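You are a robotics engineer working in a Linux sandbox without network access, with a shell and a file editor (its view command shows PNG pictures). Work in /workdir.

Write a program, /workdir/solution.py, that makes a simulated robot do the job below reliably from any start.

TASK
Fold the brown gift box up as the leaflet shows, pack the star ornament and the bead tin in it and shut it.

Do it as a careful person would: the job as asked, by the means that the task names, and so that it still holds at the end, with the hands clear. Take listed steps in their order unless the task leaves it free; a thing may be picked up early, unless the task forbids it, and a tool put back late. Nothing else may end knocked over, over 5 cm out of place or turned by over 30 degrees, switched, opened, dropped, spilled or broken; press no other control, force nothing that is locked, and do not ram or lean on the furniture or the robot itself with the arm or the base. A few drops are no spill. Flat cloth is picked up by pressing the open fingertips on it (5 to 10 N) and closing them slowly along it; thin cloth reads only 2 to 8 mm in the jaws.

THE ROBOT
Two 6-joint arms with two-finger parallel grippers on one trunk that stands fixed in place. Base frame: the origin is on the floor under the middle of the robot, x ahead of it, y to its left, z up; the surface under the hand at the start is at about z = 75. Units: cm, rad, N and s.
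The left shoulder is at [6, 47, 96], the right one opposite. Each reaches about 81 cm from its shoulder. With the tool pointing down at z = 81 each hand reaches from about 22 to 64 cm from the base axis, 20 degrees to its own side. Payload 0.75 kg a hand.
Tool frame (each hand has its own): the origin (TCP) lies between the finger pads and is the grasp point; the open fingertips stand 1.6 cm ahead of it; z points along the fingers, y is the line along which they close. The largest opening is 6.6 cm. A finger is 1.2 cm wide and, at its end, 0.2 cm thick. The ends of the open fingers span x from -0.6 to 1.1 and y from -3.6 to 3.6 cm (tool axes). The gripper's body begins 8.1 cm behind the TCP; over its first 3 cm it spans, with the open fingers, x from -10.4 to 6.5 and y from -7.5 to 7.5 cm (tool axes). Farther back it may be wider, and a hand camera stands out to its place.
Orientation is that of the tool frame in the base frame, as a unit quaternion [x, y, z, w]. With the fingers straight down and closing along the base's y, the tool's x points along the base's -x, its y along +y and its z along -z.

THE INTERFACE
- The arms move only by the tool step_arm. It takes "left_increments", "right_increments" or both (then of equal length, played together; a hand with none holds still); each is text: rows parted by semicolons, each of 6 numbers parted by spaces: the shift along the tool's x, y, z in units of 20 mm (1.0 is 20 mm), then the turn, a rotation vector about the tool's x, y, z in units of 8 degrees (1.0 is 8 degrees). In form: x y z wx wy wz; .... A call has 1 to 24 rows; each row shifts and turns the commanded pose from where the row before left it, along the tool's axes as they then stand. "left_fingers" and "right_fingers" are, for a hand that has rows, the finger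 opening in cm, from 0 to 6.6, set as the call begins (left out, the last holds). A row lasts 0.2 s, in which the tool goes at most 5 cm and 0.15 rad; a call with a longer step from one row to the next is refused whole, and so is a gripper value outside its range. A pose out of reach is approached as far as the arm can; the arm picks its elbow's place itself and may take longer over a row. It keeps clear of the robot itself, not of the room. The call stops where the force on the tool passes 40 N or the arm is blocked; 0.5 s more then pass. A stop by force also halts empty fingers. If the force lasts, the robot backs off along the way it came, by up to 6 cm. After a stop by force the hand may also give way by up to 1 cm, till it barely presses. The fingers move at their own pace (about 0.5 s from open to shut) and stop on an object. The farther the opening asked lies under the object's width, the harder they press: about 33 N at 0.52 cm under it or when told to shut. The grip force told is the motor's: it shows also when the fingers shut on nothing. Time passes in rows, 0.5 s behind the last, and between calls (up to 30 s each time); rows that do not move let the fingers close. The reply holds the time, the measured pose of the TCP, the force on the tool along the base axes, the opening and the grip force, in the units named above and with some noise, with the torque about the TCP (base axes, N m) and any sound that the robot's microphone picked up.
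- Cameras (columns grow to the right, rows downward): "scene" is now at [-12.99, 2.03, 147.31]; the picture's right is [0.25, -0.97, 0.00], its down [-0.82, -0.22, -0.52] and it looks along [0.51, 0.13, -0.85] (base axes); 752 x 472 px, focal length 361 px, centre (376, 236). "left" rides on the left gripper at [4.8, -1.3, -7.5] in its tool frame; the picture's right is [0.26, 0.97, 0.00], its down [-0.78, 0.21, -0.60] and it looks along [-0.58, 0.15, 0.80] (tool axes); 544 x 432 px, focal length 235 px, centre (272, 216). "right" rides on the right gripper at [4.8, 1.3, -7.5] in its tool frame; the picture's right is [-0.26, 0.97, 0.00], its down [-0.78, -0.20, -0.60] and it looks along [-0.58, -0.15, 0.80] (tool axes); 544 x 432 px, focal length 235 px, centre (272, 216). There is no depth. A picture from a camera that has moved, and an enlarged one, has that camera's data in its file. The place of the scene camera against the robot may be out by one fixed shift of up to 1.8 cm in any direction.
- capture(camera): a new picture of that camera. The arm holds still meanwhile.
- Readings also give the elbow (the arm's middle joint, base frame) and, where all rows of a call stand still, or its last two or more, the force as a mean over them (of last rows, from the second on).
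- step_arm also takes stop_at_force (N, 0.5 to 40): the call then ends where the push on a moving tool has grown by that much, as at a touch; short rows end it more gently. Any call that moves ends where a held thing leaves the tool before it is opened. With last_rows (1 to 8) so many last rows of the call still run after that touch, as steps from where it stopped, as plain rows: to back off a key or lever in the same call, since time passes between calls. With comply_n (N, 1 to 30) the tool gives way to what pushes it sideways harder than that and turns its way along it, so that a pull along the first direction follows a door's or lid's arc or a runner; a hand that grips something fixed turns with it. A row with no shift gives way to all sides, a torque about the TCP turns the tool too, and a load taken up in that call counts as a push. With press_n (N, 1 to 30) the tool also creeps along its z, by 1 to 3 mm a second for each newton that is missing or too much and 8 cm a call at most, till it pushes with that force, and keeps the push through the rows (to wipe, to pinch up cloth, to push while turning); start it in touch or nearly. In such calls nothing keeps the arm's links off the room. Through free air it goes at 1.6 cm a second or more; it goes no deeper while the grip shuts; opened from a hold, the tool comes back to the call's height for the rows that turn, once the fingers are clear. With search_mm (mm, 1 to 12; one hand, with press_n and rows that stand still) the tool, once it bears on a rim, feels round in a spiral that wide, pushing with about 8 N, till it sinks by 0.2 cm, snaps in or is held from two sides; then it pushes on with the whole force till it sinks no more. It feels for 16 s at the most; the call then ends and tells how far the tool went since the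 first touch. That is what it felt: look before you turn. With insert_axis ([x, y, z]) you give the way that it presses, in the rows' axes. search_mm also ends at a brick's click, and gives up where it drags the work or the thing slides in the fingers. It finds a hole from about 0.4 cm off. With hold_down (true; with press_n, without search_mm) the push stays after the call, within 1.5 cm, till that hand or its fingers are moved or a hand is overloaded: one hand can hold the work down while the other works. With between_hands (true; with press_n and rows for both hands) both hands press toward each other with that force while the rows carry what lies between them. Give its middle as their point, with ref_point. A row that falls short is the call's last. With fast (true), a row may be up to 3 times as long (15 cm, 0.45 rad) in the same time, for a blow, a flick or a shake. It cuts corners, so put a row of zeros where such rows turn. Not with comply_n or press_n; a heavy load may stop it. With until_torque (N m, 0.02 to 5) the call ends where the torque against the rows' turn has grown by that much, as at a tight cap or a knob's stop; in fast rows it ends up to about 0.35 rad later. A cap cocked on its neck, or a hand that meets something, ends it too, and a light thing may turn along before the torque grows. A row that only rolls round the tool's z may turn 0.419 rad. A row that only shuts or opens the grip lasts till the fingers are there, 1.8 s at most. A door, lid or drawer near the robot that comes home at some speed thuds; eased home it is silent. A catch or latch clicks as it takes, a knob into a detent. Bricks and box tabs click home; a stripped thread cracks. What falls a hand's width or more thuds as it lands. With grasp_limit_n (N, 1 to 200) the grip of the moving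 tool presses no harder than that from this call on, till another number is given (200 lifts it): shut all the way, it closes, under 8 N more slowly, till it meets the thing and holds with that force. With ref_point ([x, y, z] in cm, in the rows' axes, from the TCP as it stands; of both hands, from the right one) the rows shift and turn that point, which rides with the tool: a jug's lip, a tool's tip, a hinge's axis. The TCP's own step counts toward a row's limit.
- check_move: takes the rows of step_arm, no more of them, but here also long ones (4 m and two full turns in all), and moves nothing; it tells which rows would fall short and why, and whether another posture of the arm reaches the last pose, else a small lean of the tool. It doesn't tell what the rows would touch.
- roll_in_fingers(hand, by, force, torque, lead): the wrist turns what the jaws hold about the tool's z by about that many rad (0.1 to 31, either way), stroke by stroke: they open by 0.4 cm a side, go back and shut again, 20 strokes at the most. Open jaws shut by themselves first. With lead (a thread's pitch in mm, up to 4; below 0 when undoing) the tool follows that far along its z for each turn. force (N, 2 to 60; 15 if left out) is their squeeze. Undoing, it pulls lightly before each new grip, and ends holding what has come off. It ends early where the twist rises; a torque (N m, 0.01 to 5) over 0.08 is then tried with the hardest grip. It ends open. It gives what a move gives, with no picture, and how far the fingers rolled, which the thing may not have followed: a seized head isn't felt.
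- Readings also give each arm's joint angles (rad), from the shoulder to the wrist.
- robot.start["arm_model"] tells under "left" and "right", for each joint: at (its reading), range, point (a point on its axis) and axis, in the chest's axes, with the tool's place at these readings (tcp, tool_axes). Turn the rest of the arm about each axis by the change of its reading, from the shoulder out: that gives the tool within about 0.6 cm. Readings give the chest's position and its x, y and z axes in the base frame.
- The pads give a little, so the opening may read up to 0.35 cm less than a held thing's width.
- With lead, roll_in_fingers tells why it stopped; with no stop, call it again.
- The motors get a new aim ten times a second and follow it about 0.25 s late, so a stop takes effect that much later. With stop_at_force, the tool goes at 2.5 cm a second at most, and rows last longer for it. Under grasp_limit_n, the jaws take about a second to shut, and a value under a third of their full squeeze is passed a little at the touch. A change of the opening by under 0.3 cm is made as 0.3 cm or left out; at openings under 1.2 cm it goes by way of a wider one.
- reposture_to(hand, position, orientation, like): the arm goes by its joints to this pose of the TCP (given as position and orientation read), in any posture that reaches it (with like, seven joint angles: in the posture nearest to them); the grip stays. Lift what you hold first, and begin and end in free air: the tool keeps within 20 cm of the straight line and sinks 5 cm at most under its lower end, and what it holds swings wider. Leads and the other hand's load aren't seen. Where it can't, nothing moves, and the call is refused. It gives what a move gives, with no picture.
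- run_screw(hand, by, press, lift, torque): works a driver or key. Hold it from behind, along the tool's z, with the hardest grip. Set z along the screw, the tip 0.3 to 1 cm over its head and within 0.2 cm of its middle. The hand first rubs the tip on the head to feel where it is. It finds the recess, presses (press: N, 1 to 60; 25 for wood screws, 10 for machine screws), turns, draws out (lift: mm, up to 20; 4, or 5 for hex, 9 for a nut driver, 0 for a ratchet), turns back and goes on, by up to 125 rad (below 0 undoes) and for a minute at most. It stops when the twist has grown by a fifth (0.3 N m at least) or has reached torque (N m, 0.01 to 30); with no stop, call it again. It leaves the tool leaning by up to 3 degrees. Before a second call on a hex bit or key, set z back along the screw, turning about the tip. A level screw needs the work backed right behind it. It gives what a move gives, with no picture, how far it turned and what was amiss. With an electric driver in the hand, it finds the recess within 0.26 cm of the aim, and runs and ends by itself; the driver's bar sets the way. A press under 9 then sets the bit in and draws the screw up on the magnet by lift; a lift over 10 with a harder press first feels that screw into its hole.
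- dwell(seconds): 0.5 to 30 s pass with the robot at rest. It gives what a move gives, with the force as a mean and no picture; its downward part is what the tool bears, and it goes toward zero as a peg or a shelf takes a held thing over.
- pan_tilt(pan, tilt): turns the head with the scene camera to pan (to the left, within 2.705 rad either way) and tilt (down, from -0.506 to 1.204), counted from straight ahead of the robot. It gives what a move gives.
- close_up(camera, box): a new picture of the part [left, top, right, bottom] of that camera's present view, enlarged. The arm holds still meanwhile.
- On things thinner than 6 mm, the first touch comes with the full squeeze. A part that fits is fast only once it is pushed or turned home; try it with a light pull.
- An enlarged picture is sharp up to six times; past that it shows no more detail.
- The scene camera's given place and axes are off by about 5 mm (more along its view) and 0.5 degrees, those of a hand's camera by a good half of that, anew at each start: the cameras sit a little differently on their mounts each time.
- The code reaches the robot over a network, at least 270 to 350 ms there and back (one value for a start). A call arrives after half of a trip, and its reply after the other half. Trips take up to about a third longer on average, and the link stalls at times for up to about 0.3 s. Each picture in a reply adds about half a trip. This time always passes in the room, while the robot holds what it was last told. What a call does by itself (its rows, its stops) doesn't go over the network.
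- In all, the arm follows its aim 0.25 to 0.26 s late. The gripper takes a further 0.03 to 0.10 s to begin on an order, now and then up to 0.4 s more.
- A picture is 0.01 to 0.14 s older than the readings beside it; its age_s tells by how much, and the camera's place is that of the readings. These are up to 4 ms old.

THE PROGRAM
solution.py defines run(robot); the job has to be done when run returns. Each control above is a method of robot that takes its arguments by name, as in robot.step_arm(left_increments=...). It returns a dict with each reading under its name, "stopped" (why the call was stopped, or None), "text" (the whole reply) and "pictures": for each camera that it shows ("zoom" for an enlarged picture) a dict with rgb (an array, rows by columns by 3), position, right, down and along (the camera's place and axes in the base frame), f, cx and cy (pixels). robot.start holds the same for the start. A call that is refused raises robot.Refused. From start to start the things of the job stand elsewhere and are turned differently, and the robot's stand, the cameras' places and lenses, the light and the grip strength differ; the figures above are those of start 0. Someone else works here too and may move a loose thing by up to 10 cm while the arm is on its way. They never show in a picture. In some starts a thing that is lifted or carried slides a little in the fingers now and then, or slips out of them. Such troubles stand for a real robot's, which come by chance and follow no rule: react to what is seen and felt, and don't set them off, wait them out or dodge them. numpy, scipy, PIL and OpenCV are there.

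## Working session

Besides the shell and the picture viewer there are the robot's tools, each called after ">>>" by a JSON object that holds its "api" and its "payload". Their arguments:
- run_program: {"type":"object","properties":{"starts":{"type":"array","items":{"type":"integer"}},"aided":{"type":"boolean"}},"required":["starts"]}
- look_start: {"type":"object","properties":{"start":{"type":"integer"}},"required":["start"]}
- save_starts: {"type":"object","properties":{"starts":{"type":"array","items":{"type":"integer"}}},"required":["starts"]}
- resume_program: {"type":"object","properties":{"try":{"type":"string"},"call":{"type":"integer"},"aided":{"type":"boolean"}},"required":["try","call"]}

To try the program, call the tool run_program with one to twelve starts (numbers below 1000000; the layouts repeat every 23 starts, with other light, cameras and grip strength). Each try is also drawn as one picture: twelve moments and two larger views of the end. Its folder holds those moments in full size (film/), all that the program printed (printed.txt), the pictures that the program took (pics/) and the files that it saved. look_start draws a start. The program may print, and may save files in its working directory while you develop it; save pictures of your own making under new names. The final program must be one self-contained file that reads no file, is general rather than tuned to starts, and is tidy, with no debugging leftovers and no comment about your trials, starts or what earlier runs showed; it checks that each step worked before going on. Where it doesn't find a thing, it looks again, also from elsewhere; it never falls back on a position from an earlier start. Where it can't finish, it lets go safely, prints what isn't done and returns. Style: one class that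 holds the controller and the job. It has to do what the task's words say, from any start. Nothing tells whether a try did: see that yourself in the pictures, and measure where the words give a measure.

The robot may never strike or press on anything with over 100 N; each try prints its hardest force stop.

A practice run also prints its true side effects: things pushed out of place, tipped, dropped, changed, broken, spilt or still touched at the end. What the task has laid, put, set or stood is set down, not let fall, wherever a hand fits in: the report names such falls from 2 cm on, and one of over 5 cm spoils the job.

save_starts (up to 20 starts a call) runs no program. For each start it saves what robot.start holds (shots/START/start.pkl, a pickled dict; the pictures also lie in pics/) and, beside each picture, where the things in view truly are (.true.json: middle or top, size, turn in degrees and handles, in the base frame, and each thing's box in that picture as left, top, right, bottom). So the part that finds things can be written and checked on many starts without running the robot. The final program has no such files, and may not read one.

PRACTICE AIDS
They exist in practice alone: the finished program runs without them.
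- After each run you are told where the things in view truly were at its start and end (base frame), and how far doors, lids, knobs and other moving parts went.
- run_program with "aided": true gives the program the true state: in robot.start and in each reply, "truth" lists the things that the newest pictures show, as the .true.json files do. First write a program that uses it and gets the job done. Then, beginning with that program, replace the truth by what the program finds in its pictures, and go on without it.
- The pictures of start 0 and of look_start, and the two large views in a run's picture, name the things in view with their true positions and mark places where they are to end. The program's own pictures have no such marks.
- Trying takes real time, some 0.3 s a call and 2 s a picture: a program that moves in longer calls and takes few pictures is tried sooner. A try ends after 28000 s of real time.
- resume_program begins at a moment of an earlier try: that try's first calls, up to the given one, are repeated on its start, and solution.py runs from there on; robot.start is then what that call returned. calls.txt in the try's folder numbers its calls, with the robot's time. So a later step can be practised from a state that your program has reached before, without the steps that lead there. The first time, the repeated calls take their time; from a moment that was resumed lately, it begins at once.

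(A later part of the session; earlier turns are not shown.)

```bash
cd /workdir; cat src/f_job.py
```

```text
    # ------------------------------------------------------------------------ what the steps have in common

    def locked(self):
        return self.clicks > 0 and self.angle('front') > 80

    def attempt(self, aim, action, *arguments):
        try:
            action(*arguments)
        except RuntimeError as trouble:
            print(f'Trying to {aim}: {trouble}.')
            return False
        return True

    def let_go(self):
        for hand in self.engaged[::-1]:
            self.attempt('let go', self.withdraw, hand)

    def clear_away(self):
        for hand in HANDS * 2:
            self.attempt('clear away', self.park, hand)

    def review(self):
        """Let go, the hand that came last first, and look at the box from where the hands are and from above."""
        self.let_go()
        views = [self.snap(hand) for hand in HANDS if not self.parked(hand)]
        self.clear_away()
        view, stayed = self.look_down()
        self.refit([view] + views * stayed, searching=True)

    def insist(self, goal, lack, step, tries):
        """Do a step till the pictures show that nothing is lacking; each near miss earns a little leniency."""
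        leniency = 0
        for _ in range(tries):
            before, self.chosen = lack(), None
            if before <= leniency:
                return True
            leniency = min(leniency + 1.5, LENIENCY) if before < 10 else 0
            smooth = self.attempt(goal, step)
            self.review()
            if self.chosen and not (smooth and lack() < before - 4):
                self.chosen[0].failures.append(self.chosen[1])
        return lack() <= LENIENCY

    def reach(self, way, tip, jaws, searching=False):
        """Bring a hand to where its work begins, and make sure that the box is still where it was."""
        self.withdraw(way.hand)
        self.arms[way.hand].flip = way.flip
        tool = self.tool_for(way.hand, tip)
        centres, radii = (part[:-2 * len(FINGER)] for part in arm_balls(way.hand, tool, jaws))
        if clearance(centres, radii, self.obstacles + [TABLE]) < -.7:
            raise RuntimeError(f'there is no room for the {way.hand} hand')
        self.travel(way.hand, tool, jaws)
        views = [self.snap(way.hand)]
        if not self.engaged:
            view, stayed = self.look_down()
            if not stayed:
                raise RuntimeError('the box has moved')
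            views.append(view)
        elif searching:
            views.append(self.snap('scene'))
        self.refit(views, searching)

    def take(self, way, grip, jaws=2.5, depth=2.1, thickness=(.1, .6)):
        """Clasp a panel; `grip` gives the tip frame by the estimate as it then stands."""
        self.reach(way, back_off(grip(), depth + 2.5), jaws)
        self.settle(way.hand, back_off(grip(), depth + .7))
        self.go(way.hand, grip(), pace=1.5)
        self.seize(way.hand, *thickness)

    def hold_front(self, way):
        self.take(way, lambda: front_grip(way), depth=3.6, thickness=(.55, 1.3))

    def bear_on(self, way, spot, force):
        self.reach(way, back_off(spot, 5), 0)
        self.settle(way.hand, above(spot, .8))
        self.go(way.hand, spot, (spot, down(force)), pace=1.2)

    def overbend(self, hand, name, grip, top, rest):
        """Card springs back, so take a crease well past its place, let it set there and ease it back."""
        start = self.angle(name)
        top = next((angle for angle in range(top, top - 12, -2) if self.attainable(hand, self.tool_for(hand, grip(angle + 1)))), top)
        self.expect({name: rest})
        self.go(hand, *[grip(angle) for angle in np.linspace(start, top, 12)])
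        self.pause(5)
        self.go(hand, *[grip(angle) for angle in np.linspace(top, rest + 2, 7)])

    # ------------------------------------------------------------------------ the steps

    def look_round(self):
        """Find the mat and the flat box, and learn from it how each arm's readings err."""
        for hand in HANDS:
            self.travel(hand, PARKED[hand], WIDE)
        self.locate()
        self.refit(self.look_down()[:1])
        self.survey()
        for hand in HANDS:
            view = self.overlook(hand, self.state[PLACE][:2])
            for spans in ((6, 6, 12), (1.5, 1.5, 4)):
                self.sight_box(view, spans)
            self.refit([view])
            self.park(hand)
        self.survey()
        self.plan()

    def overlook(self, hand, spot):
        """A picture of a spot on the table, taken by a hand from well above."""
        heading = np.degrees(np.arctan2(*(SHOULDER[hand][:2] - spot)[::-1]))
        poses = (shift(*spot, MAT_HEIGHT) @ rz(heading) @ shift(back, 0, 19) @ ry(back - 10) @ rz(180) @ DOWN
                 for back in range(10, 40, 4))
        self.travel(hand, next((pose for pose in poses if self.solve(hand, pose)[1] > 3), PARKED[hand]), WIDE)
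        return self.snap(hand)

    def pinch(self, name, angle, way):
        """Break a crease of the flat card: one finger bears on this side of it, the other prises the edge up.

        The card is thin, so each finger first feels how high it lands, which tells the roll that sets both down.
        """
        hand, rise, span = way.hand, LENGTHS[name] * sin(angle), LENGTHS[name] * cos(angle)
        jaws, press = span + 1.25, down(15 if angle > 6 else 20)

        def pivot(height, roll, opening=jaws):
            return astride(name, way, -.5, height, roll, -opening / 2)

        def touch(pose, finger):
            self.go(hand, pose, (pose, press), pace=.5, wait=1)
            return apply(self.tip(hand, True), [(0, finger, 0)])[0, 2] - TIP_HALF_WIDTH * abs(sin(way.lean))

        self.reach(way, pivot(rise + 3, 0), WIDE)
        self.settle(hand, pivot(rise + 1.3, -2), jaws=jaws)
        mat = touch(pivot(jaws * sin(7), -7), jaws / 2)
        card = touch(pivot(mat + CARD, 2), -jaws / 2)
        sag = (self.tip(hand, True) - self.tip(hand))[2, 1]
        level = np.clip(np.degrees((mat - card) / jaws - sag), -6, 1) - .2 + min(angle, 10) / 4
        self.go(hand, (pivot(card, level), press))
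        self.expect({name: .5 * angle + 20})
        squeeze = dict(jaws=span - .9, grasp_limit_n=7 if angle < 2.5 else 11)
        self.go(hand, *[(pivot(card, level, jaws - closed), press) for closed in np.linspace(0, .85, 5)], wait=1, **squeeze)
        caught, rolls = self.opening(hand), level + np.r_[np.linspace(.6, 3, 5), np.linspace(4.5, 24, 9), np.linspace(27.6, 43, 5)]
        if caught > span - .4:
            self.go(hand, *[(pivot(card + .004 * roll, roll, min(caught, span + .6)), press) for roll in rolls], **squeeze)
            self.pause(2.5)
        self.go(hand, above(self.tip(hand), 1.3), jaws=self.opening(hand), pace=.7)
        self.go(hand, above(self.tip(hand), .5), pivot(4.5, 0), jaws=WIDE, free=True)
        self.engaged.remove(hand)
        if caught <= span - .4:
            raise RuntimeError('the finger has missed the edge')

    def gather(self, name, way):
        """Shut the jaws round a side that is partly up, so that it rises between them."""
        self.reach(way, astride(name, way, 2, 6), WIDE)
        hand, angle, length = way.hand, self.angle(name), LENGTHS[name]
        rise, span = length * sin(angle), length * cos(angle)
        foot = astride(name, way, -.4, .3, 0, -span / 2 - .55)
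        self.settle(hand, above(foot, rise + .5), jaws=span + 1.1)
        self.go(hand, foot, (foot, down(6)), pace=.7)
        self.expect({name: 50})
        self.arms[hand].gripping = True
        self.go(hand, (astride(name, way, -.2, .3, 0, -span / 2), down(6)), jaws=0, grasp_limit_n=10, wait=3)
        self.go(hand, *[astride(name, way, (length - rise / sin(a) / 2) * cos(a), .25 + .9 * (length * sin(a) - rise))
                        for a in np.linspace(angle, 90, 9)], jaws=0, grasp_limit_n=20, pace=.5, wait=2)
        self.seize(hand)

    def fold_side(self, name):
        angle, bending = self.angle(name), self.stages['bend', name]
        if angle < 22:
            return self.pinch(name, angle, *self.begin(('pinch', name)))
        if angle < 62:
            way, = self.begin(('pinch', name), bending.table.min(0))
            self.survey()
            self.gather(name, way)
            out = self.tip(way.hand, measured=True)[2, 3] - CARD / 2
            self.haul(way.hand, bending.table[(slice(None), *way.index)] + bending.later)
        else:
            (way,), out = self.begin(('bend', name)), 3.
            self.take(way, lambda: side_grip(name, way, self.angle(name)))
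        self.expect({name: 80})
        self.go(way.hand, *[side_grip(name, way, angle, out) for angle in np.linspace(90, 130, 6)],
                (side_grip(name, way, SIDE_BEND, out), down(16)))
        self.pause(5)
        self.go(way.hand, *[side_grip(name, way, angle, out) for angle in np.linspace(130, 82, 7)])
        self.haul(way.hand, bending.later)

    def fold_ear(self, name):
        side = PANELS[name].parent
        if self.locked():
            way, holder = self.begin(('ear again', name))
            self.hold_front(holder)
        else:
            way, holder = self.begin(('ear' if self.angle('front') < 10 else 'ear meanwhile', name))
            self.bear_on(holder, finger_on(holder, CARD), 8)
        self.take(way, lambda: ear_grip(name, way, self.angle(name), self.angle(side)))
        upright = max(86, self.angle(side))
        self.overbend(way.hand, name, lambda angle: ear_grip(name, way, angle, upright), EAR_BEND, 86)

    def loosen_inner(self):
        self.pinch('inner', self.angle(*ROLLED), *self.begin(('pinch', 'inner')))

    def curl_front(self):
        """Curl the inner wall over, then raise the front wall by it while the other hand keeps the base down."""
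        raising = self.stages['raise', ]
        way, = self.begin(('curl',), raising.table.min(0))
        self.survey()
        self.take(way, lambda: inner_grip(way, [self.angle(name) for name in ROLLED]), 2.2, 1.9)
        self.expect(dict(top=15, inner=58))
        self.go(way.hand, *[inner_grip(way, angles) for angles in CURL[:3]], pace=1)
        self.haul(way.hand, raising.table[(slice(None), *way.index)] + raising.later, .1)
        self.go(way.hand, *[(inner_grip(way, angles), down(3)) for angles in CURL[3:]], pace=1)
        self.expect(dict(zip(ROLLED, CURL[-1])))
        _, holder = self.choose(('raise',), held=way)[0]
        self.bear_on(holder, finger_on(holder, CARD), 12)
        self.expect(dict(front=26, top=3, inner=52))
        self.go(way.hand, *[(inner_grip(way, angles), 5 * face(angles[0])) for angles in RAISE], pace=1)
        self.pause(3.5)
        self.go(way.hand, inner_grip(way, (24, 10, 46)), pace=1)
        self.withdraw(way.hand)

    def push_front(self):
        """Push the front wall upright from below, so that its crease sets further."""
        way, holder = self.begin(('push',))
        self.bear_on(holder, finger_on(holder, CARD), 12)
        self.reach(way, above(front_push(way, max(self.angle('front') - 8, 9), 8.9), 3), 0)
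        start = self.angle('front')
        under = max(start - 8, 9)
        self.settle(way.hand, front_push(way, under, 7.9), front_push(way, under, 5.9))
        self.expect(dict(front=49))
        self.go(way.hand, front_push(way, under), *[(front_push(way, angle), force * face(angle)) for angle, force
                                                    in zip(np.linspace(start, 86, 8), (1, 4, 5, 5, 5, 5, 5, 5))], pace=1)
        self.pause(4)
        self.go(way.hand, (front_push(way, 70), 3 * face(70)), front_push(way, 55), front_push(way, 40), front_push(way, 40, 7.9))

    def stand_sides(self, way):
        """Hold both sides upright: the jaws bear on the back ears' sloping corners and squeeze them together."""
        self.reach(way, above(over_ears(way, self.shape()), 4), WIDE)
        corners, lean = over_ears(way, self.shape()), 92 - self.angle('left side', 'right side') / 2
        self.settle(way.hand, above(corners, .8))
        self.go(way.hand, corners, (corners, down(14)), pace=.4, wait=1)
        drift = 0
        for sink in 4.6 * np.radians(np.linspace(0, lean, int(max(lean, 0) / 3) + 2)[1:]):
            drift += .7 * (self.tip(way.hand, measured=True) - corners)[1, 3]
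            self.go(way.hand, (shift(0, -drift, -sink) @ corners, down(14)), jaws=WIDE - 2 * sink, wait=2, grasp_limit_n=7)
        self.expect({'left side': 90, 'right side': 90})

    def press_tabs(self, way, presser):
        """One hand bears on the wall's top while the other slides down it in a light grip, which draws the inner wall along."""
        spot, grip = finger_on(presser, 5.8), self.tip(way.hand, measured=True)
        self.reach(presser, above(spot, 2.5), 0)
        self.settle(presser.hand, above(spot, .7))
        self.go(presser.hand, spot, (above(spot, -.4), down(15)), wait=1)
        self.arms[way.hand].holding = False
        self.go(way.hand, (grip, down(8)), jaws=self.opening(way.hand) - .12, wait=2)
        for force, depth in ((20, .4), (26, .8), (31, 1.1), (33, 1.4)):
            self.go_together({presser.hand: [(above(spot, -.4), down(force))] * 6, way.hand: [(above(grip, -depth), down(17))]}, pace=.15)
            if self.clicks:
                self.go(way.hand, self.tip(way.hand, measured=True))
                self.grip(way.hand, 2.5)
                return self.go(presser.hand, (above(spot, -.4), down(31)), wait=6)
        raise RuntimeError('the tabs have not clicked')

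    def roll_front(self):
        """Roll the inner wall over the ears, squeeze it against the front wall and press its tabs home."""
        way, clamp, presser = self.begin(('roll',))
        self.stand_sides(clamp)
        rest = np.array([self.angle(name) for name in ROLLED])
        path = [(*np.maximum(step[:3], np.minimum(rest, (60, 40, 85))), *step[3:]) for step in ROLL]
        self.reach(way, shift(0, 2.5, .5) @ rolling(way, *path[0]), path[0][4])
        self.settle(way.hand, shift(y=1.2) @ rolling(way, *path[0]))
        self.expect(dict(zip(ROLLED, ROLL[-1])))
        self.clicks = 0
        try:
            for step in path:
                *_, jaws, inward, downward = step
                self.go(way.hand, (rolling(way, *step), (0, -inward, -downward)), jaws=jaws, pace=1, swing=4, wait=3, grasp_limit_n=200)
            self.seize(way.hand, .55, 1.7)
            self.press_tabs(way, presser)
        finally:
            self.expect(dict(zip(ROLLED, (90, 90, 90) if self.clicks else (55, 30, 75))))
            if self.clicks:
                del self.unsure['top'], self.unsure['inner']
            else:
                self.withdraw(clamp.hand)
                self.unroll(way, path[::-2] + path[:1])

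    def unroll(self, way, path):
        """An inner wall that has not locked springs against the jaws, so ease it out the way that it went in."""
        self.arms[way.hand].gripping = self.arms[way.hand].holding = False
        for step in path:
            self.go(way.hand, shift(y=.3) @ rolling(way, *step), jaws=max(step[4] + 1, self.opening(way.hand)), pace=1)
        self.go(way.hand, shift(0, 2.5, .5) @ rolling(way, *path[-1]))

    def fold_front(self):
        """The hands work close to the back ears here, so these are looked at again each time."""
        ear = min(BACK_EARS, key=self.angle)
        try:
            if self.angle('front') < 16:
                self.curl_front()
            elif self.angle('front') < 42:
                self.push_front()
            elif self.angle(ear) < 77:
                self.fold_ear(ear)
            else:
                self.roll_front()
        finally:
            self.expect({name: self.angle(name) for name in BACK_EARS})

    def fold_back(self):
        """One hand tips the box so that the other can take the flap, and by it raises the back wall and creases the lid."""
        way, holder = self.begin(('back',))
        hand, first = way.hand, lowering(*map(self.angle, COVER))
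        self.hold_front(holder)
        grip = self.tip(holder.hand)
        self.arms[hand].flip = way.flip
        self.travel(hand, self.tool_for(hand, back_off(flap_grip(way, *first[0]), 7)), 6.4)
        self.expect(dict(back=41, lid=12, flap=0))
        try:
            self.go(holder.hand, *[tilted(tilt) @ grip for tilt in np.linspace(0, first[0][0], 6)], swing=4)
            self.settle(hand, back_off(flap_grip(way, *first[0]), 3.7))
            self.go(hand, flap_grip(way, *first[0]), pace=1.5)
            self.seize(hand)
            self.go_together({hand: [flap_grip(way, *angles) for angles in first],
                              holder.hand: [tilted(angles[0]) @ grip for angles in first]}, 9, 20)
        except RuntimeError:
            self.withdraw(hand)
            self.go(holder.hand, grip, swing=3)
            raise
        for path in (ERECT, CREASE_LID[:-1]):
            self.go(hand, *[flap_grip(way, *angles) for angles in path], pace=2.5)
            self.pause(4)
        self.go(hand, flap_grip(way, *CREASE_LID[-1]), pace=2.5)

    def fold_wing(self, name):
        self.stages['wing', name].tasks[0] = wing_task(name, self.shape())
        self.tabulate(('wing', name))
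        way, holder = self.begin(('wing', name))
        self.hold_front(holder)
        self.take(way, lambda: wing_grip(name, way, self.shape(), self.angle(name)), 3, 1.6)
        self.expect(dict(flap=-10))
        self.overbend(way.hand, name, lambda angle: wing_grip(name, way, self.shape(), angle), WING_BEND, 90)

    def fold_flap(self):
        way, holder = self.begin(('flap',))
        self.hold_front(holder)
        self.take(way, lambda: flap_grip(way, 0, *map(self.angle, COVER)), 3, 2.4)
        ahead = [angles for angles in FOLD_FLAP if angles[3] > min(self.angle('flap'), 90) + 8]
        ahead[:1] = np.linspace((0, *map(self.angle, COVER)), ahead[0], 2 + int(self.angle('back', 'lid') / 20))[1:]
        self.expect(dict(back=41, lid=13, flap=65))
        for path, pull, seconds in ((ahead, 5, 4), (LIFT_LID, 3, 2.5)):
            self.go(way.hand, *[(flap_grip(way, *angles), pull * face(90 - sum(angles[1:3]))) for angles in path], pace=2)
            self.pause(seconds)
        self.go(way.hand, flap_grip(way, 0, 44, 12, 68), pace=2)

    def seek(self, name):
        """Look for a thing all over the mat: from the head, then in the box and round it with the hands."""
        self.survey()
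        middle, spans = (*self.mat.mean(0), 0), np.ptp(self.mat, axis=0) / 2 + 4
        found = self.find_thing(name, self.snap('scene', grid(*(self.mat.T + (-5, 5)), [MAT_HEIGHT])), middle, spans)
        for hand, aside in (('left', 0), ('left', 20), ('right', -20)):
            if found is None:
                found = self.find_thing(name, self.overlook(hand, self.state[PLACE][:2] + (0, aside)), middle, spans)
                self.park(hand)
        if found is None:
            raise RuntimeError('it is not to be seen')
        self.things[name] = found
        return lying(found.place, found.height)

    def spot(self, name):
        """Where a thing was last seen, in the box frame."""
        found = self.things.get(name)
        return apply(inverse(self.box()), [(*found.place[:2], 0)])[0, :2] if found else np.full(2, 99.)

    def unpacked(self, name):
        """What a thing lacks of being packed; one that has fallen into the box is worth two tries at setting it down."""
        return BARRED if np.abs(self.spot(name)).max() > 6 else 3 * (name not in self.set_down)

    def pack(self, name):
        thing, pose = THINGS[name], self.seek(name)
        if not self.unpacked(name):
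            return
        self.set_down.discard(name)
        effort = [self.strain(hand, self.state[None, PLACE], fetching(thing, inverse(self.box()) @ pose), self.bounds).min() for hand in HANDS]
        self.begin(('seat', name), np.array(effort)[:, None])
        other, seats = self.spot(*THINGS.keys() - {name}), np.vstack([thing.seat, grid((-3.5, 3.5), (-3.4, 3))])
        seat = seats[np.minimum(np.linalg.norm(seats - other, axis=1), 5.8).argmax()]
        fetch = fetching(thing, inverse(self.box()) @ pose, seat, self.shape())
        costs = np.vstack([self.strain(hand, self.state[None, PLACE], fetch, self.bounds) for hand in HANDS])
        way = way_of(fetch, *np.unravel_index(costs.argmin(), costs.shape))
        place = self.pick_up(name, way)
        self.go(way.hand, *ferry(thing, way, place, seat, self.shape()), pace=2.2)
        self.settle(way.hand, seated(thing, way, seat, 1.4))
        self.seize(way.hand, *thing.width, force=15)
        self.go(way.hand, seated(thing, way, seat), (seated(thing, way, seat), down(4)), pace=.6)
        self.grip(way.hand, self.opening(way.hand) + 1.1)
        self.arms[way.hand].gripping = self.arms[way.hand].holding = False
        self.set_down.add(name)
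        self.go(way.hand, above(self.tip(way.hand), 6), free=True)
        self.engaged.remove(way.hand)
        self.things[name] = self.find_thing(name, self.snap(way.hand), place_of(self.box() @ shift(*seat)), (4, 4))

    def pick_up(self, name, way):
        """Close in on a thing by the hand's own camera and lift it; gives the place that it had in the box frame."""
        thing, hand, found = THINGS[name], way.hand, self.things[name]

        def pose():
            return inverse(self.box()) @ lying(found.place, found.height)

        grip = thing_grip(thing, way)
        self.reach(way, back_off(pose() @ grip, 7), WIDE)
        for _ in range(2):
            before, found = found, self.find_thing(name, self.snap(hand), found.place, (11, 11))
            if found is None or np.linalg.norm((found.place - before.place)[:2]) > 2.5:
                raise RuntimeError('it has moved')
            self.settle(hand, above(pose() @ grip, 2.6))
        for height in (0, 1.5):
            self.go(hand, above(pose() @ grip, height), pace=1.2)
            self.seize(hand, *thing.width, force=15)
        return place_of(pose())

    def steady_front(self, way):
        """Press the front wall's tabs fully home once more, then bear on it from where the lid will not come."""
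        self.bear_on(way, top_press(way), 32)
        self.pause(1.5)
        self.go(way.hand, top_press(way), above(top_press(way), 1.5))
        self.settle(way.hand, above(front_press(way), 1.5), above(front_press(way), .8))
        self.go(way.hand, front_press(way), (front_press(way), down(16)), pace=1.2)

    def tuck_flap(self, way, pusher, push):
        """One finger curls the flap in while the other draws the lid down after it.

        The pushing hand backs them and tells how far the box slides. A flap that lands on the wall is curled in further.
        """
        self.reach(way, tucking(way, 'flap', 56, self.angle('flap'), 2.3, gap=3), TUCK_JAWS, searching=True)
        lid, flap = self.angle('lid'), self.angle('flap')
        self.expect(dict(back=45, lid=24, flap=75))
        if not 45 < lid < 74:
            raise RuntimeError('the lid has not followed')
        self.settle(way.hand, tucking(way, 'flap', lid, flap, 2.3, gap=1))
        path = [(lid, angle, 2.3) for angle in np.linspace(flap, TUCK_BEND, 3)]
        path += [(angle, TUCK_BEND, (TUCK_JAWS * sin(angle + TUCK_SLOPE) - .19) / sin(TUCK_BEND))
                 for angle in (62, 68, 73, 77, 80) if angle > lid]
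        inward = 0
        for lead in (.45, .85, 1.25):
            for step in path:
                aim, force = tucking(way, 'flap', *step), tuck_force(*step, flap) + down(2 * (step[0] > lid))
                self.go_together({way.hand: [(shift(y=-inward) @ aim, force)],
                                  pusher.hand: [(push[0], push[1] - (0, .8 * force[1], 0))]}, pace=.5)
                (ahead, high), slid = (self.tip(way.hand, True) - aim)[1:3, 3], (self.tip(pusher.hand, True) - push[0])[1, 3]
                inward = np.clip(inward + .8 * (lead + ahead - slid), 0, lead + .4)
            if high < .25 + lead / 4:
                break
            path = path[-4:-3] + path[-4:]
        else:
            raise RuntimeError('the flap has caught on the front wall')
        self.go_together({way.hand: [(tucking(way, 'lid', 80, 0, 12.94, 60), down(2)), (tucking(way, 'lid', 81, 0, 12.94, 75), down(3))],
                          pusher.hand: [push]}, swing=3)
        self.press_lid(way)

    def press_lid(self, way):
        """One finger pushes the lid down till the other meets the front wall, so that it ends level."""
        self.unsure.update(back=45, lid=24, flap=75)
        self.expect(dict(back=90, lid=89, flap=90))
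        level = tucking(way, 'lid', 90, 0, 12.7, 90)
        self.go(way.hand, (tucking(way, 'lid', 82, 0, 12.8, 90), down(2)), (level, down(3)), (level, down(12)), pace=.5, swing=3, wait=6)

    def shut(self):
        """Push the back wall upright and the lid over till the wings have entered, then tuck the flap in."""
        if self.angle('back', 'lid') <= 165 and (self.angle('lid') > 30 or self.angle('flap') < 50):
            return self.fold_flap()
        way, presser, tucker = self.begin(('shut',))
        if self.angle('back', 'lid') > 165:
            self.reach(tucker, tucking(tucker, 'lid', 70, 0, 12.8, 90), TUCK_JAWS)
            self.settle(tucker.hand, tucking(tucker, 'lid', self.angle('back', 'lid') - 93, 0, 12.8, 90))
            return self.press_lid(tucker)
        self.steady_front(presser)

        def first():
            return self.angle('back'), self.angle('lid'), 11.5, max(17, self.angle('back', 'lid') - 32), 0

        self.reach(way, back_off(lid_push(way, *first(), gap=1.2), 2.5), SWING_JAWS)
        self.settle(way.hand, lid_push(way, *first(), gap=.8))
        path = [first()] + [step for step in SWING if step[0] + step[1] > self.angle('back', 'lid') + 8]
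        self.expect(dict(back=90, lid=55))
        steps = [(lid_push(way, *step), step[4] * face(-step[0] - step[1]) + down(step[4] / 4)) for step in path]
        try:
            for step in steps:
                self.go(way.hand, step, pace=.6)
                if (self.tip(way.hand, True) - step[0])[2, 3] > .8:
                    raise RuntimeError('the lid is stuck')
            push = steps[-1][0], steps[-1][1] - (0, 1.5, 0)
            self.go(way.hand, push)
            self.go(presser.hand, front_press(presser), shift(0, 3.7, 3) @ front_press(presser))
            self.engaged.remove(presser.hand)
            del self.unsure['back']
            self.tuck_flap(tucker, way, push)
        finally:
            self.withdraw(tucker.hand)
            back = [lid_push(way, *step, gap=.6) for step in path[::-1]]
            self.go(way.hand, *[tip for tip in back if tip[1, 3] < self.tip(way.hand)[1, 3]], pace=1.2)

    # ------------------------------------------------------------------------ the job

    def goals(self):
        """The job in the leaflet's order: each goal with what it lacks, the step toward it and the tries it may take."""
        def crease(name, way, least, step, tries=4):
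            return f'fold the {name} {way}', lambda: least - self.angle(name), partial(step, name), tries

        def thing(name):
            return f'pack the {name}', partial(self.unpacked, name), partial(self.pack, name), 8

        return [*(crease(f'{side} side', 'up', 77, self.fold_side, 12) for side in SIDES),
                *(crease(f'{side} back ear', 'in', 82, self.fold_ear) for side in SIDES),
                ('loosen the inner wall', lambda: 24 - self.angle(*ROLLED), self.loosen_inner, 9),
                *(crease(f'{side} front ear', 'in', 82, self.fold_ear) for side in SIDES),
                ('fold the front up and roll it in', lambda: BARRED * (not self.locked()), self.fold_front, 9),
                *(crease(f'{side} back ear', 'clear of the back', 84, self.fold_ear) for side in SIDES),
                ('fold the back up', lambda: 33 - self.angle('back'), self.fold_back, 4),
                *(crease(f'{side} wing', 'in', 88, self.fold_wing) for side in SIDES),
                ('fold the flap in', lambda: max(57 - self.angle('flap'), 45 - self.angle('back', 'lid')), self.fold_flap, 4),
                *map(thing, THINGS),
                ('shut the lid', lambda: 176 - self.angle('back', 'lid'), self.shut, 7)]

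    def run(self):
        goals = self.goals()
        try:
            self.look_round()
            while goals and self.insist(*goals[0]):
                del goals[0]
        except Exception as trouble:
            print(f'Stopped: {trouble}.')
        self.let_go()
        self.clear_away()
        print('Not done: ' + '; '.join(goal[0] for goal in goals) if goals else 'The box is folded, packed and shut.')


def run(robot):
    GiftBoxJob(robot).run()
```

```bash
cd /workdir; cat src/b_stages.py
```

```text
# ---------------------------------------------------------------------------- the things to pack

BOARD_HEIGHT, THING_HEIGHT = .6, 1.7


def ring(radius, count, phase=0., height=THING_HEIGHT):
    angles = phase + np.arange(count) * 360 / count
    return np.stack([radius * cos(angles), radius * sin(angles), np.full(count, height)], -1)


def marks(on, off):
    """Points that show a thing's colour and points that do not, with their weights."""
    on, off = np.vstack(on), np.vstack(off)
    return np.vstack([on, off]), np.r_[np.full(len(on), 1 / len(on)), np.full(len(off), -1 / len(off))]


# A point of the star lies on its x axis, and the jaws take it by two notches, `middle` from its centre.
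# The tin has one look with its label up and one with it down. `seat` is a thing's place in the box.
THINGS = {
    'star ornament': Record(
        colour='silver', twist=36, turns=np.arange(0, 360, 72), middle=-.8, width=(2.7, 5.2), seat=(-3.3, -.2),
        looks=[marks([ring(2.4, 5), ring(1.9, 5, -9), ring(1.9, 5, 9), ring(1.2, 5, 36), ring(.6, 5)],
                     [ring(1.9, 5, 36), ring(2.4, 5, -16), ring(2.4, 5, 16), ring(3.2, 10), ring(2.7, 5, 36)])]),
    'bead tin': Record(
        colour='red', twist=0, turns=np.arange(0, 180, 20), middle=0., width=(4.1, 5.2), seat=(3.3, -.2),
        looks=[marks([ring(1.85, 16), ring(2.2, 16, 11)], [ring(1.3, 16), ring(2.7, 16, 11)]),
               marks([ring(.9, 12), ring(2.2, 16), ring(2.2, 16, 11, .2)], [ring(2.9, 16, 0, .85), ring(3.4, 16, 11, .85)])]),
}

# ---------------------------------------------------------------------------- the hands' paths
#
# A path function gives tip frames. Its `way` holds the free choices (where along an edge, how far to
# lean), as single numbers when the path is run and as arrays when the planner weighs all of them.

CREASES = {'right side': rz(90) @ shift(y=7.65), 'left side': rz(-90) @ shift(y=7.65), 'inner': shift(y=13.5)}
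LENGTHS = {'right side': 5.12, 'left side': 5.12, 'inner': 5.32}
ROLLED, COVER, BACK_EARS = ('front', 'top', 'inner'), ('back', 'lid', 'flap'), ('right back ear', 'left back ear')
EAR_BEND, WING_BEND, SIDE_BEND = 148, 158, 141
CURL = [(0, 8, 37), (0, 14, 46), (0, 18, 58), (0, 19, 72), (0, 19, 87)]
RAISE = [(12, 15, 79), (24, 15, 67), (36, 15, 55), (48, 15, 43)]
# The front, top and inner angles, the tool's lean, the jaws' opening, the push inward and downward.
ROLL = [(50, 3, 52, 45, 5.6, 0, 0), (68, 12, 52, 42, 5.2, 2, 0), (82, 16, 58, 34, 4.6, 2, 1), (86, 20, 70, 24, 4.4, 1, 2),
        (88, 20, 86, 15, 4., 1, 2), (88, 20, 103, 9, 3.2, 0, 3), (88, 22, 119, 4, 2.4, 0, 3),
        (89, 28, 128, 0, 1.8, 0, 2), (90, 40, 126, 0, 1.3, 0, 2), (90, 55, 125, 0, .9, 0, 0)]
# The tilt of the whole box, then the back, lid and flap angles.
TILT = 25
ERECT = [(0, back, 8, -7) for back in np.linspace(45, 91, 24)]
CREASE_LID = [(0, 85, 22, 0), (0, 72, 45, 0), (0, 66, 55, 0), (0, 52, 28, 0)]
FOLD_FLAP = [(0, 41, 11, 30), (0, 39, 8, 60), (0, 36, 3, 90), (0, 33, 0, 120)]
LIFT_LID = [(0, 40, 4, 95), (0, 52, 8, 75), (0, 66, 10, 66)]
# The back and lid angles, how far up the lid the finger bears, the hand's slope and its push.
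SWING = [(62, 12, 8.5, 23, 1.5), (68, 18, 4.6, 24, 2), (80, 18, 3.8, 24, 3), (90, 18, 3.8, 24, 4), (91, 28, 3.8, 23, 6),
         (91, 40, 3.8, 30, 6), (91, 50, 3.7, 35, 5), (91, 60, 3.7, 40, 5)]
SWING_JAWS, TUCK_JAWS, TUCK_BEND, TUCK_SLOPE = 5.4, 3.4, 102, 50


def down(force):
    return np.array([0., 0., -force])


def face(angle):
    """The normal of a panel that has risen by this much from the front of the box; negative angles are for its back."""
    return np.array([0., -sin(angle), cos(angle)])


def pointing(lean, finger=0.):
    """Fingers down, the hand leaning toward x; the origin is at the finger that stands at y = `finger`."""
    return ry(lean) @ DOWN @ shift(y=-finger)


def back_off(tip, distance):
    return tip @ shift(z=-distance)


def above(tip, height):
    return shift(z=height) @ tip


def astride(name, way, across, height, roll=0., finger=0.):
    """The jaws square to a crease of the flat card, one finger `across` beyond it."""
    corner = shift(z=TIP_HALF_WIDTH * np.abs(sin(way.lean)))
    return CREASES[name] @ shift(way.along, across, height) @ rx(roll) @ corner @ pointing(way.lean, finger)


def clasp(name, shape, along, out, lean, skew=0.):
    """The jaws on both faces of a panel."""
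    return panel_frame(name, shape) @ shift(along, out) @ rx(skew - 90) @ pointing(lean)


def side_grip(name, way, angle, out=3.):
    return clasp(name, {name: angle}, way.along, out, way.lean, min(0, 133 - angle))


def ear_grip(name, way, angle, side=86.):
    """The jaws come down on an ear as if its side stood nearly upright, which it then will."""
    ear = PANELS[name]
    tip, upright = (clasp(name, {name: angle, ear.parent: slope}, 2.9 * ear.end, 3.4, ear.end * (90 + way.lean))
                    for slope in (side, max(side, 86)))
    return shift(*(tip - upright)[..., :3, 3].T) @ upright


def inner_grip(way, angles):
    shape = dict(zip(ROLLED, angles))
    return clasp('inner', shape, way.along, 3.2, way.lean, max(0, 45 - sum(angles)))


def front_push(way, angle, out=4.4):
    return panel_frame('front', {'front': angle}) @ shift(way.along, out, -.25) @ rx(-angle - 45) @ pointing(way.lean)


def rolling(way, front, top, inner, lean, opening, *_):
    """The inner finger on the inner wall, the outer one in front of the front wall."""
    contact = panel_frame('inner', dict(front=front, top=top, inner=inner)) @ shift(way.along, 3.2, -CARD / 2)
    return contact @ rx(-front - top - inner - lean) @ pointing(way.lean, -opening / 2)


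def over_ears(way, shape):
    """The open jaws on the sloping corners of both back ears."""
    corners = []
    for side in ('left', 'right'):
        name = f'{side} back ear'
        slope = np.linspace((3.9 * PANELS[name].end, 5.7, 0), (4.9 * PANELS[name].end, 3.78, 0), 40)
        slope = apply(panel_frame(name, shape), slope)
        corners.append(slope[np.abs(np.abs(slope[:, 0]) - 3.4).argmin()])
    return shift(*np.mean(corners, 0)) @ rx(way.lean) @ rz(90) @ DOWN


def finger_on(way, height):
    """Shut fingers on a spot, the hand leaning toward a heading and spun about its axis."""
    return (shift(way.x, way.y, height) @ rz(way.heading) @ ry(way.lean) @ rz(way.spin - way.heading) @ DOWN)


def front_grip(way, height=2.):
    return back_off(shift(way.along, 7.82, 2) @ pointing(way.lean), height - 2)


def tilted(tilt):
    """The box tipped up on its front edge."""
    return shift(y=8.3) @ rx(-tilt) @ shift(y=-8.3)


def lowering(back=0., lid=0., flap=0.):
    """The box sinks back from its tilt while the flap stays up, which begins to raise the back wall."""
    tilt = max(0, TILT - back - .8 * lid)
    return [(tilt * (1 - k), back - 2 + (47 - back) * k, lid + (8 - lid) * min(1, 3 * k), flap - (7 + flap) * min(1, 4 * k))
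            for k in np.linspace(0, 1, 24)]


def flap_grip(way, tilt, back, lid, flap):
    return tilted(tilt) @ clasp('flap', dict(back=back, lid=lid, flap=flap), way.along, 1.8, way.lean)


def wing_grip(name, way, shape, angle):
    end = PANELS[name].end
    return clasp(name, {**shape, name: angle}, 11.5 * end, 3.25, end * (90 - way.lean))


def thing_grip(thing, way):
    """In the frame of the thing."""
    reach = (.6 - TIP_HALF_WIDTH * np.abs(sin(way.lean))) / cos(way.lean)
    return rz(way.turn) @ shift(thing.middle, 0, .95) @ pointing(way.lean) @ shift(z=reach)


def seated(thing, way, seat, height=0.):
    return shift(*seat, CARD + height) @ rz(way.heading - way.turn) @ thing_grip(thing, way)


def ferry(thing, way, place, seat, shape):
    """From over a thing's place to over its seat, keeping low till the box is near."""
    parts = np.linspace(0, 1, int(np.linalg.norm(seat - place[:2]) / 2) + 2)
    spots, rim = place[:2] + parts[:, None] * (seat - place[:2]), rim_points(shape)
    in_the_way = (cdist(spots, rim[:, :2]) < 5.5) & (np.abs(place[:2]).max() > 6)
    heights = np.maximum.accumulate((in_the_way * (rim[:, 2] + 1.5)).max(1, initial=3.5))
    swing = (way.heading - way.turn - place[2] + 180) % 360 - 180
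    return [shift(*spot, height) @ rz(place[2] + part * swing) @ thing_grip(thing, way)
            for part, spot, height in zip(parts, spots, heights)]


def top_press(way):
    return shift(way.along, 7.35, 5.6) @ rz(way.spin) @ DOWN


def front_press(way):
    return shift(way.along, 7.6, 5.55) @ rz(way.heading) @ rx(-50) @ DOWN


def lid_push(way, back, lid, out, slope, *_, gap=0.):
    """The upper finger on the lid, the lower one behind the back wall."""
    contact = panel_frame('lid', dict(back=back, lid=lid)) @ shift(0, out, -CARD / 2 - gap)
    return shift(*contact[:3, 3]) @ rx(90 - slope) @ pointing(way.lean, SWING_JAWS / 2)


def tucking(way, name, lid, flap, out, slope=TUCK_SLOPE, gap=0.):
    """The lower finger on the flap, or the upper one on the lid."""
    contact = panel_frame(name, dict(back=90, lid=lid, flap=flap)) @ shift(0, out, -CARD / 2 - gap)
    finger = TUCK_JAWS / 2 if name == 'flap' else -TUCK_JAWS / 2
    return shift(*contact[:3, 3]) @ rx(slope - 90) @ pointing(way.lean, finger)


def tuck_force(lid, flap, out, rest):
    """The push that bends the flap from its rest; it aims at the lid's hinge, so that the lid stays."""
    frame = panel_frame('flap', dict(back=90, lid=lid, flap=flap))
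    aim = unit(panel_frame('lid', dict(back=90))[:3, 3] - apply(frame, [(0, out, 0)])[0])
    return aim * .42 * max(0, flap - rest) / out / (aim @ frame[:3, 2])


# ---------------------------------------------------------------------------- the stages of the job


def task(path, cost, shape=None, touched=(), opening=1., slack=.5, room=.9, **choices):
    """One hand's part in a stage: the tool frames of every way to do it, and what each costs by itself.

    The hand should keep `room` from a box of this `shape`, and `slack` of its reach in reserve.
    """
    choices['flip'] = (0, 180)
    values = grid(*choices.values())
    ways = Record(**dict(zip(choices, values.T)))
    tools = np.stack([tip @ rz(ways.flip) @ TIP_TO_TOOL for tip in path(ways)], 1)
    costs = cost(ways) + shortfall((apply(tools, BODY[:, :3])[..., 2] - BODY[:, 3]).min((1, 2)) - .5, 2.5)
    if shape is not None:
        balls = hand_balls(opening)[:-2]
        gap = clearance(apply(tools, balls[:, :3]), balls[:, 3], panel_blocks(shape, but=touched)).min(-1)
        costs += 3 * np.maximum(0, room - gap) + 10 * (gap < room - 1.2)
    return Record(names=list(choices), values=values, tools=tools, costs=costs, opening=opening, slack=slack)


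def way_of(task, lead, option):
    return Record(hand=HANDS[lead], index=(lead, option), **dict(zip(task.names, task.values[option])))


def plain(way):
    return np.abs(way.lean) / 25 + np.abs(getattr(way, 'along', 0)) / 12


def leans(limit, step=10):
    return np.arange(-limit, limit + 1, step)


def pressing(shape, xs, ys, height=CARD, slack=1., spins=(0, 45, 90, 135), slant=35):
    """A shut hand that bears on the card, and should not lean by much more than `slant`."""
    return task(lambda way: [back_off(finger_on(way, height), 3), finger_on(way, height)],
                lambda way: (way.lean / slant) ** 2 + np.abs(way.x) / 30, shape, ('base',), 0, slack, 1.6,
                x=xs, y=ys, lean=(4, 20, 34, 46), heading=range(0, 360, 45), spin=spins)


def holding_front(tilt=0):
    return task(lambda way: [front_grip(way, 6.5), front_grip(way), tilted(tilt) @ front_grip(way)], plain,
                along=(-4, 0, 4), lean=leans(40))


def carrying(name, angle):
    return task(lambda way: [back_off(side_grip(name, way, angle), 4.6), side_grip(name, way, angle)], plain,
                along=(-3, 0, 3), lean=leans(40, 20))


def fetching(thing, pose, seat=None, shape=None):
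    """Take a thing that lies at a pose in the box frame and, if a seat is given, set it down there."""
    def path(way):
        grip = pose @ thing_grip(thing, way)
        onward = ferry(thing, way, place_of(pose), seat, shape) + [seated(thing, way, seat)] if shape else []
        return [back_off(grip, 7), grip] + onward

    return task(path, plain, shape, ('base',), 5.8, room=1.5, turn=thing.turns, lean=leans(30), heading=range(0, 360, 30))


def ear_task(name, shape):
    return task(lambda way: [back_off(ear_grip(name, way, shape.get(name, 0), 78), 4.6)]
                + [ear_grip(name, way, angle) for angle in np.linspace(shape.get(name, 0), EAR_BEND, 7)]
                + [back_off(ear_grip(name, way, 86), 4)], plain, lean=leans(24, 6))


def wing_task(name, shape):
    return task(lambda way: [back_off(wing_grip(name, way, shape, shape.get(name, 0)), 4)]
                + [wing_grip(name, way, shape, angle) for angle in np.linspace(shape.get(name, 0), WING_BEND, 7)]
                + [back_off(wing_grip(name, way, shape, 90), 4)], lambda way: np.abs(way.lean - 24) / 12,
                shape, (name, 'flap', 'lid'), lean=(14, 19, 24, 30, 36))


def pinch_task(name, along, lean):
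    return task(lambda way: [astride(name, way, 2, 5)] + [astride(name, way, -.5, .3, roll, -2.8) for roll in (-8, 20, 40)],
                lambda way: (way.lean / 16) ** 2 + np.abs(way.along) / 12, opening=6, slack=1.2, along=along, lean=lean)


def job_stages():
    """The stages in their order, each with the shape that the box then has and the tasks of the hands.

    One hand leads with the first task. The other does the second meanwhile, and a third once the first has ended.
    A spare stage is only done if something has gone amiss.
    """
    stages, shape = {}, {}

    def add(key, *tasks, then=None, spare=False):
        stages[key] = Record(shape=dict(shape), tasks=list(tasks), spare=spare, failures=[])
        shape.update(then or {})

    for name in ('right side', 'left side'):
        choices = dict(along=(-6, -3, 0, 3, 6), lean=leans(30, 7.5))
        add(('pinch', name), pinch_task(name, **choices), then={name: 80})
        add(('bend', name), task(lambda way: [back_off(side_grip(name, way, 72), 4.6)]
                                 + [side_grip(name, way, angle, 2.5) for angle in np.linspace(72, SIDE_BEND, 5)], plain, **choices))
    for name in BACK_EARS:
        add(('ear', name), ear_task(name, shape), pressing(shape, (-3, 3), (5, 11, 17)), then={name: 85})
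    add(('pinch', 'inner'), pinch_task('inner', (-1.2, 0, 1.2), leans(30, 7.5)), then=dict(top=3, inner=30))
    for name in ('right front ear', 'left front ear'):
        add(('ear', name), ear_task(name, shape), pressing(shape, (-3, 3), (-22, -15, -2, 11)), then={name: 85})
    choices = dict(along=(-1, 0, 1), lean=leans(40, 8))
    add(('curl',), task(lambda way: [back_off(inner_grip(way, CURL[0]), 4.4)] + [inner_grip(way, k) for k in CURL[:3]], plain, **choices),
        then=dict(top=18, inner=58))
    add(('raise',), task(lambda way: [inner_grip(way, k) for k in (CURL[2], CURL[-1], RAISE[1], RAISE[-1])], plain, **choices),
        pressing(shape, (-3, 0, 3), (-3.5, -1)), then=dict(front=26, top=3, inner=52))
    add(('push',), task(lambda way: [front_push(way, 15, 8)] + [front_push(way, angle) for angle in (15, 50, 86)], plain,
                        along=(-4, 0, 4), lean=leans(40)),
        pressing(shape, (-3, 0, 3), (-3.5, -1)), then=dict(front=49))
    for name in BACK_EARS:
        add(('ear meanwhile', name), ear_task(name, shape), pressing(shape, (-3, 0, 3), (0, 2.5)), spare=True)
    add(('roll',), task(lambda way: [shift(y=2.5) @ rolling(way, *ROLL[0])] + [rolling(way, *k) for k in ROLL[1::2]]
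                        + [above(rolling(way, *ROLL[-1]), -1)], plain,
                        {**shape, 'right side': 90, 'left side': 90}, (*ROLLED, 'right front ear', 'left front ear'), 3,
                        along=(-5, -2.5, 0, 2.5, 5), lean=leans(40)),
        task(lambda way: [above(over_ears(way, shape), 3), over_ears(way, shape)], plain, opening=WIDE, slack=1.5,
             lean=(-10, 0, 10, 20, 30)),
        pressing(None, (-6, -4, 4, 6), (7.5,), 5.8, 2.5, (45, 90, 135), 24),
        then={'front': 90, 'top': 90, 'inner': 90, 'right side': 90, 'left side': 90})
    for name in BACK_EARS:
        add(('ear again', name), ear_task(name, shape), holding_front(), spare=True)
    add(('back',), task(lambda way: [back_off(flap_grip(way, *lowering()[0]), 7)]
                        + [flap_grip(way, *k) for k in lowering()[::7] + ERECT[11::12] + CREASE_LID[1:]], plain,
                        along=(-3, 0, 3), lean=leans(40)),
        holding_front(TILT), then=dict(back=40, lid=10))
    for name in ('right wing', 'left wing'):
        add(('wing', name), wing_task(name, shape), holding_front(), then={name: 90})
    add(('flap',), task(lambda way: [back_off(flap_grip(way, 0, 41, 11, -9), 5), flap_grip(way, 0, 41, 11, -9)]
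                        + [flap_grip(way, *k) for k in FOLD_FLAP + LIFT_LID[-1:]] + [back_off(flap_grip(way, 0, 44, 12, 68), 4)], plain,
                        {**shape, 'back': 35, 'lid': 5}, ('flap',), .3, along=(-4, -2, 0, 2, 4), lean=leans(40, 8)),
        holding_front(), then=dict(back=39, lid=13, flap=65))
    for name, thing in THINGS.items():
        add(('seat', name), task(lambda way: [seated(thing, way, thing.seat, height) for height in (0, 6.5)], plain, shape,
                                 ('base',), 5.8, room=1.5, turn=(0,), lean=leans(30), heading=range(0, 360, 30)))
    add(('shut',), task(lambda way: [back_off(lid_push(way, 37, 13, 11.5, 18, gap=1.2), 2.5)] + [lid_push(way, *k) for k in SWING[1::2]], plain,
                        opening=SWING_JAWS, lean=leans(40)),
        task(lambda way: [top_press(way), front_press(way), shift(0, 4, 7) @ front_press(way)],
             lambda way: np.abs(way.heading) / 25, opening=0, along=(0,), heading=leans(30, 15), spin=(-60, 60)),
        task(lambda way: [back_off(tucking(way, 'flap', 50, 65, 2.3), 3), tucking(way, 'flap', 50, TUCK_BEND, 2.3),
                          tucking(way, 'flap', 80, TUCK_BEND, 2.5), tucking(way, 'lid', 81, 0, 12.9, 75),
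                          tucking(way, 'lid', 90, 0, 12.7, 90)], plain, opening=TUCK_JAWS, lean=leans(30)))
    return stages
```

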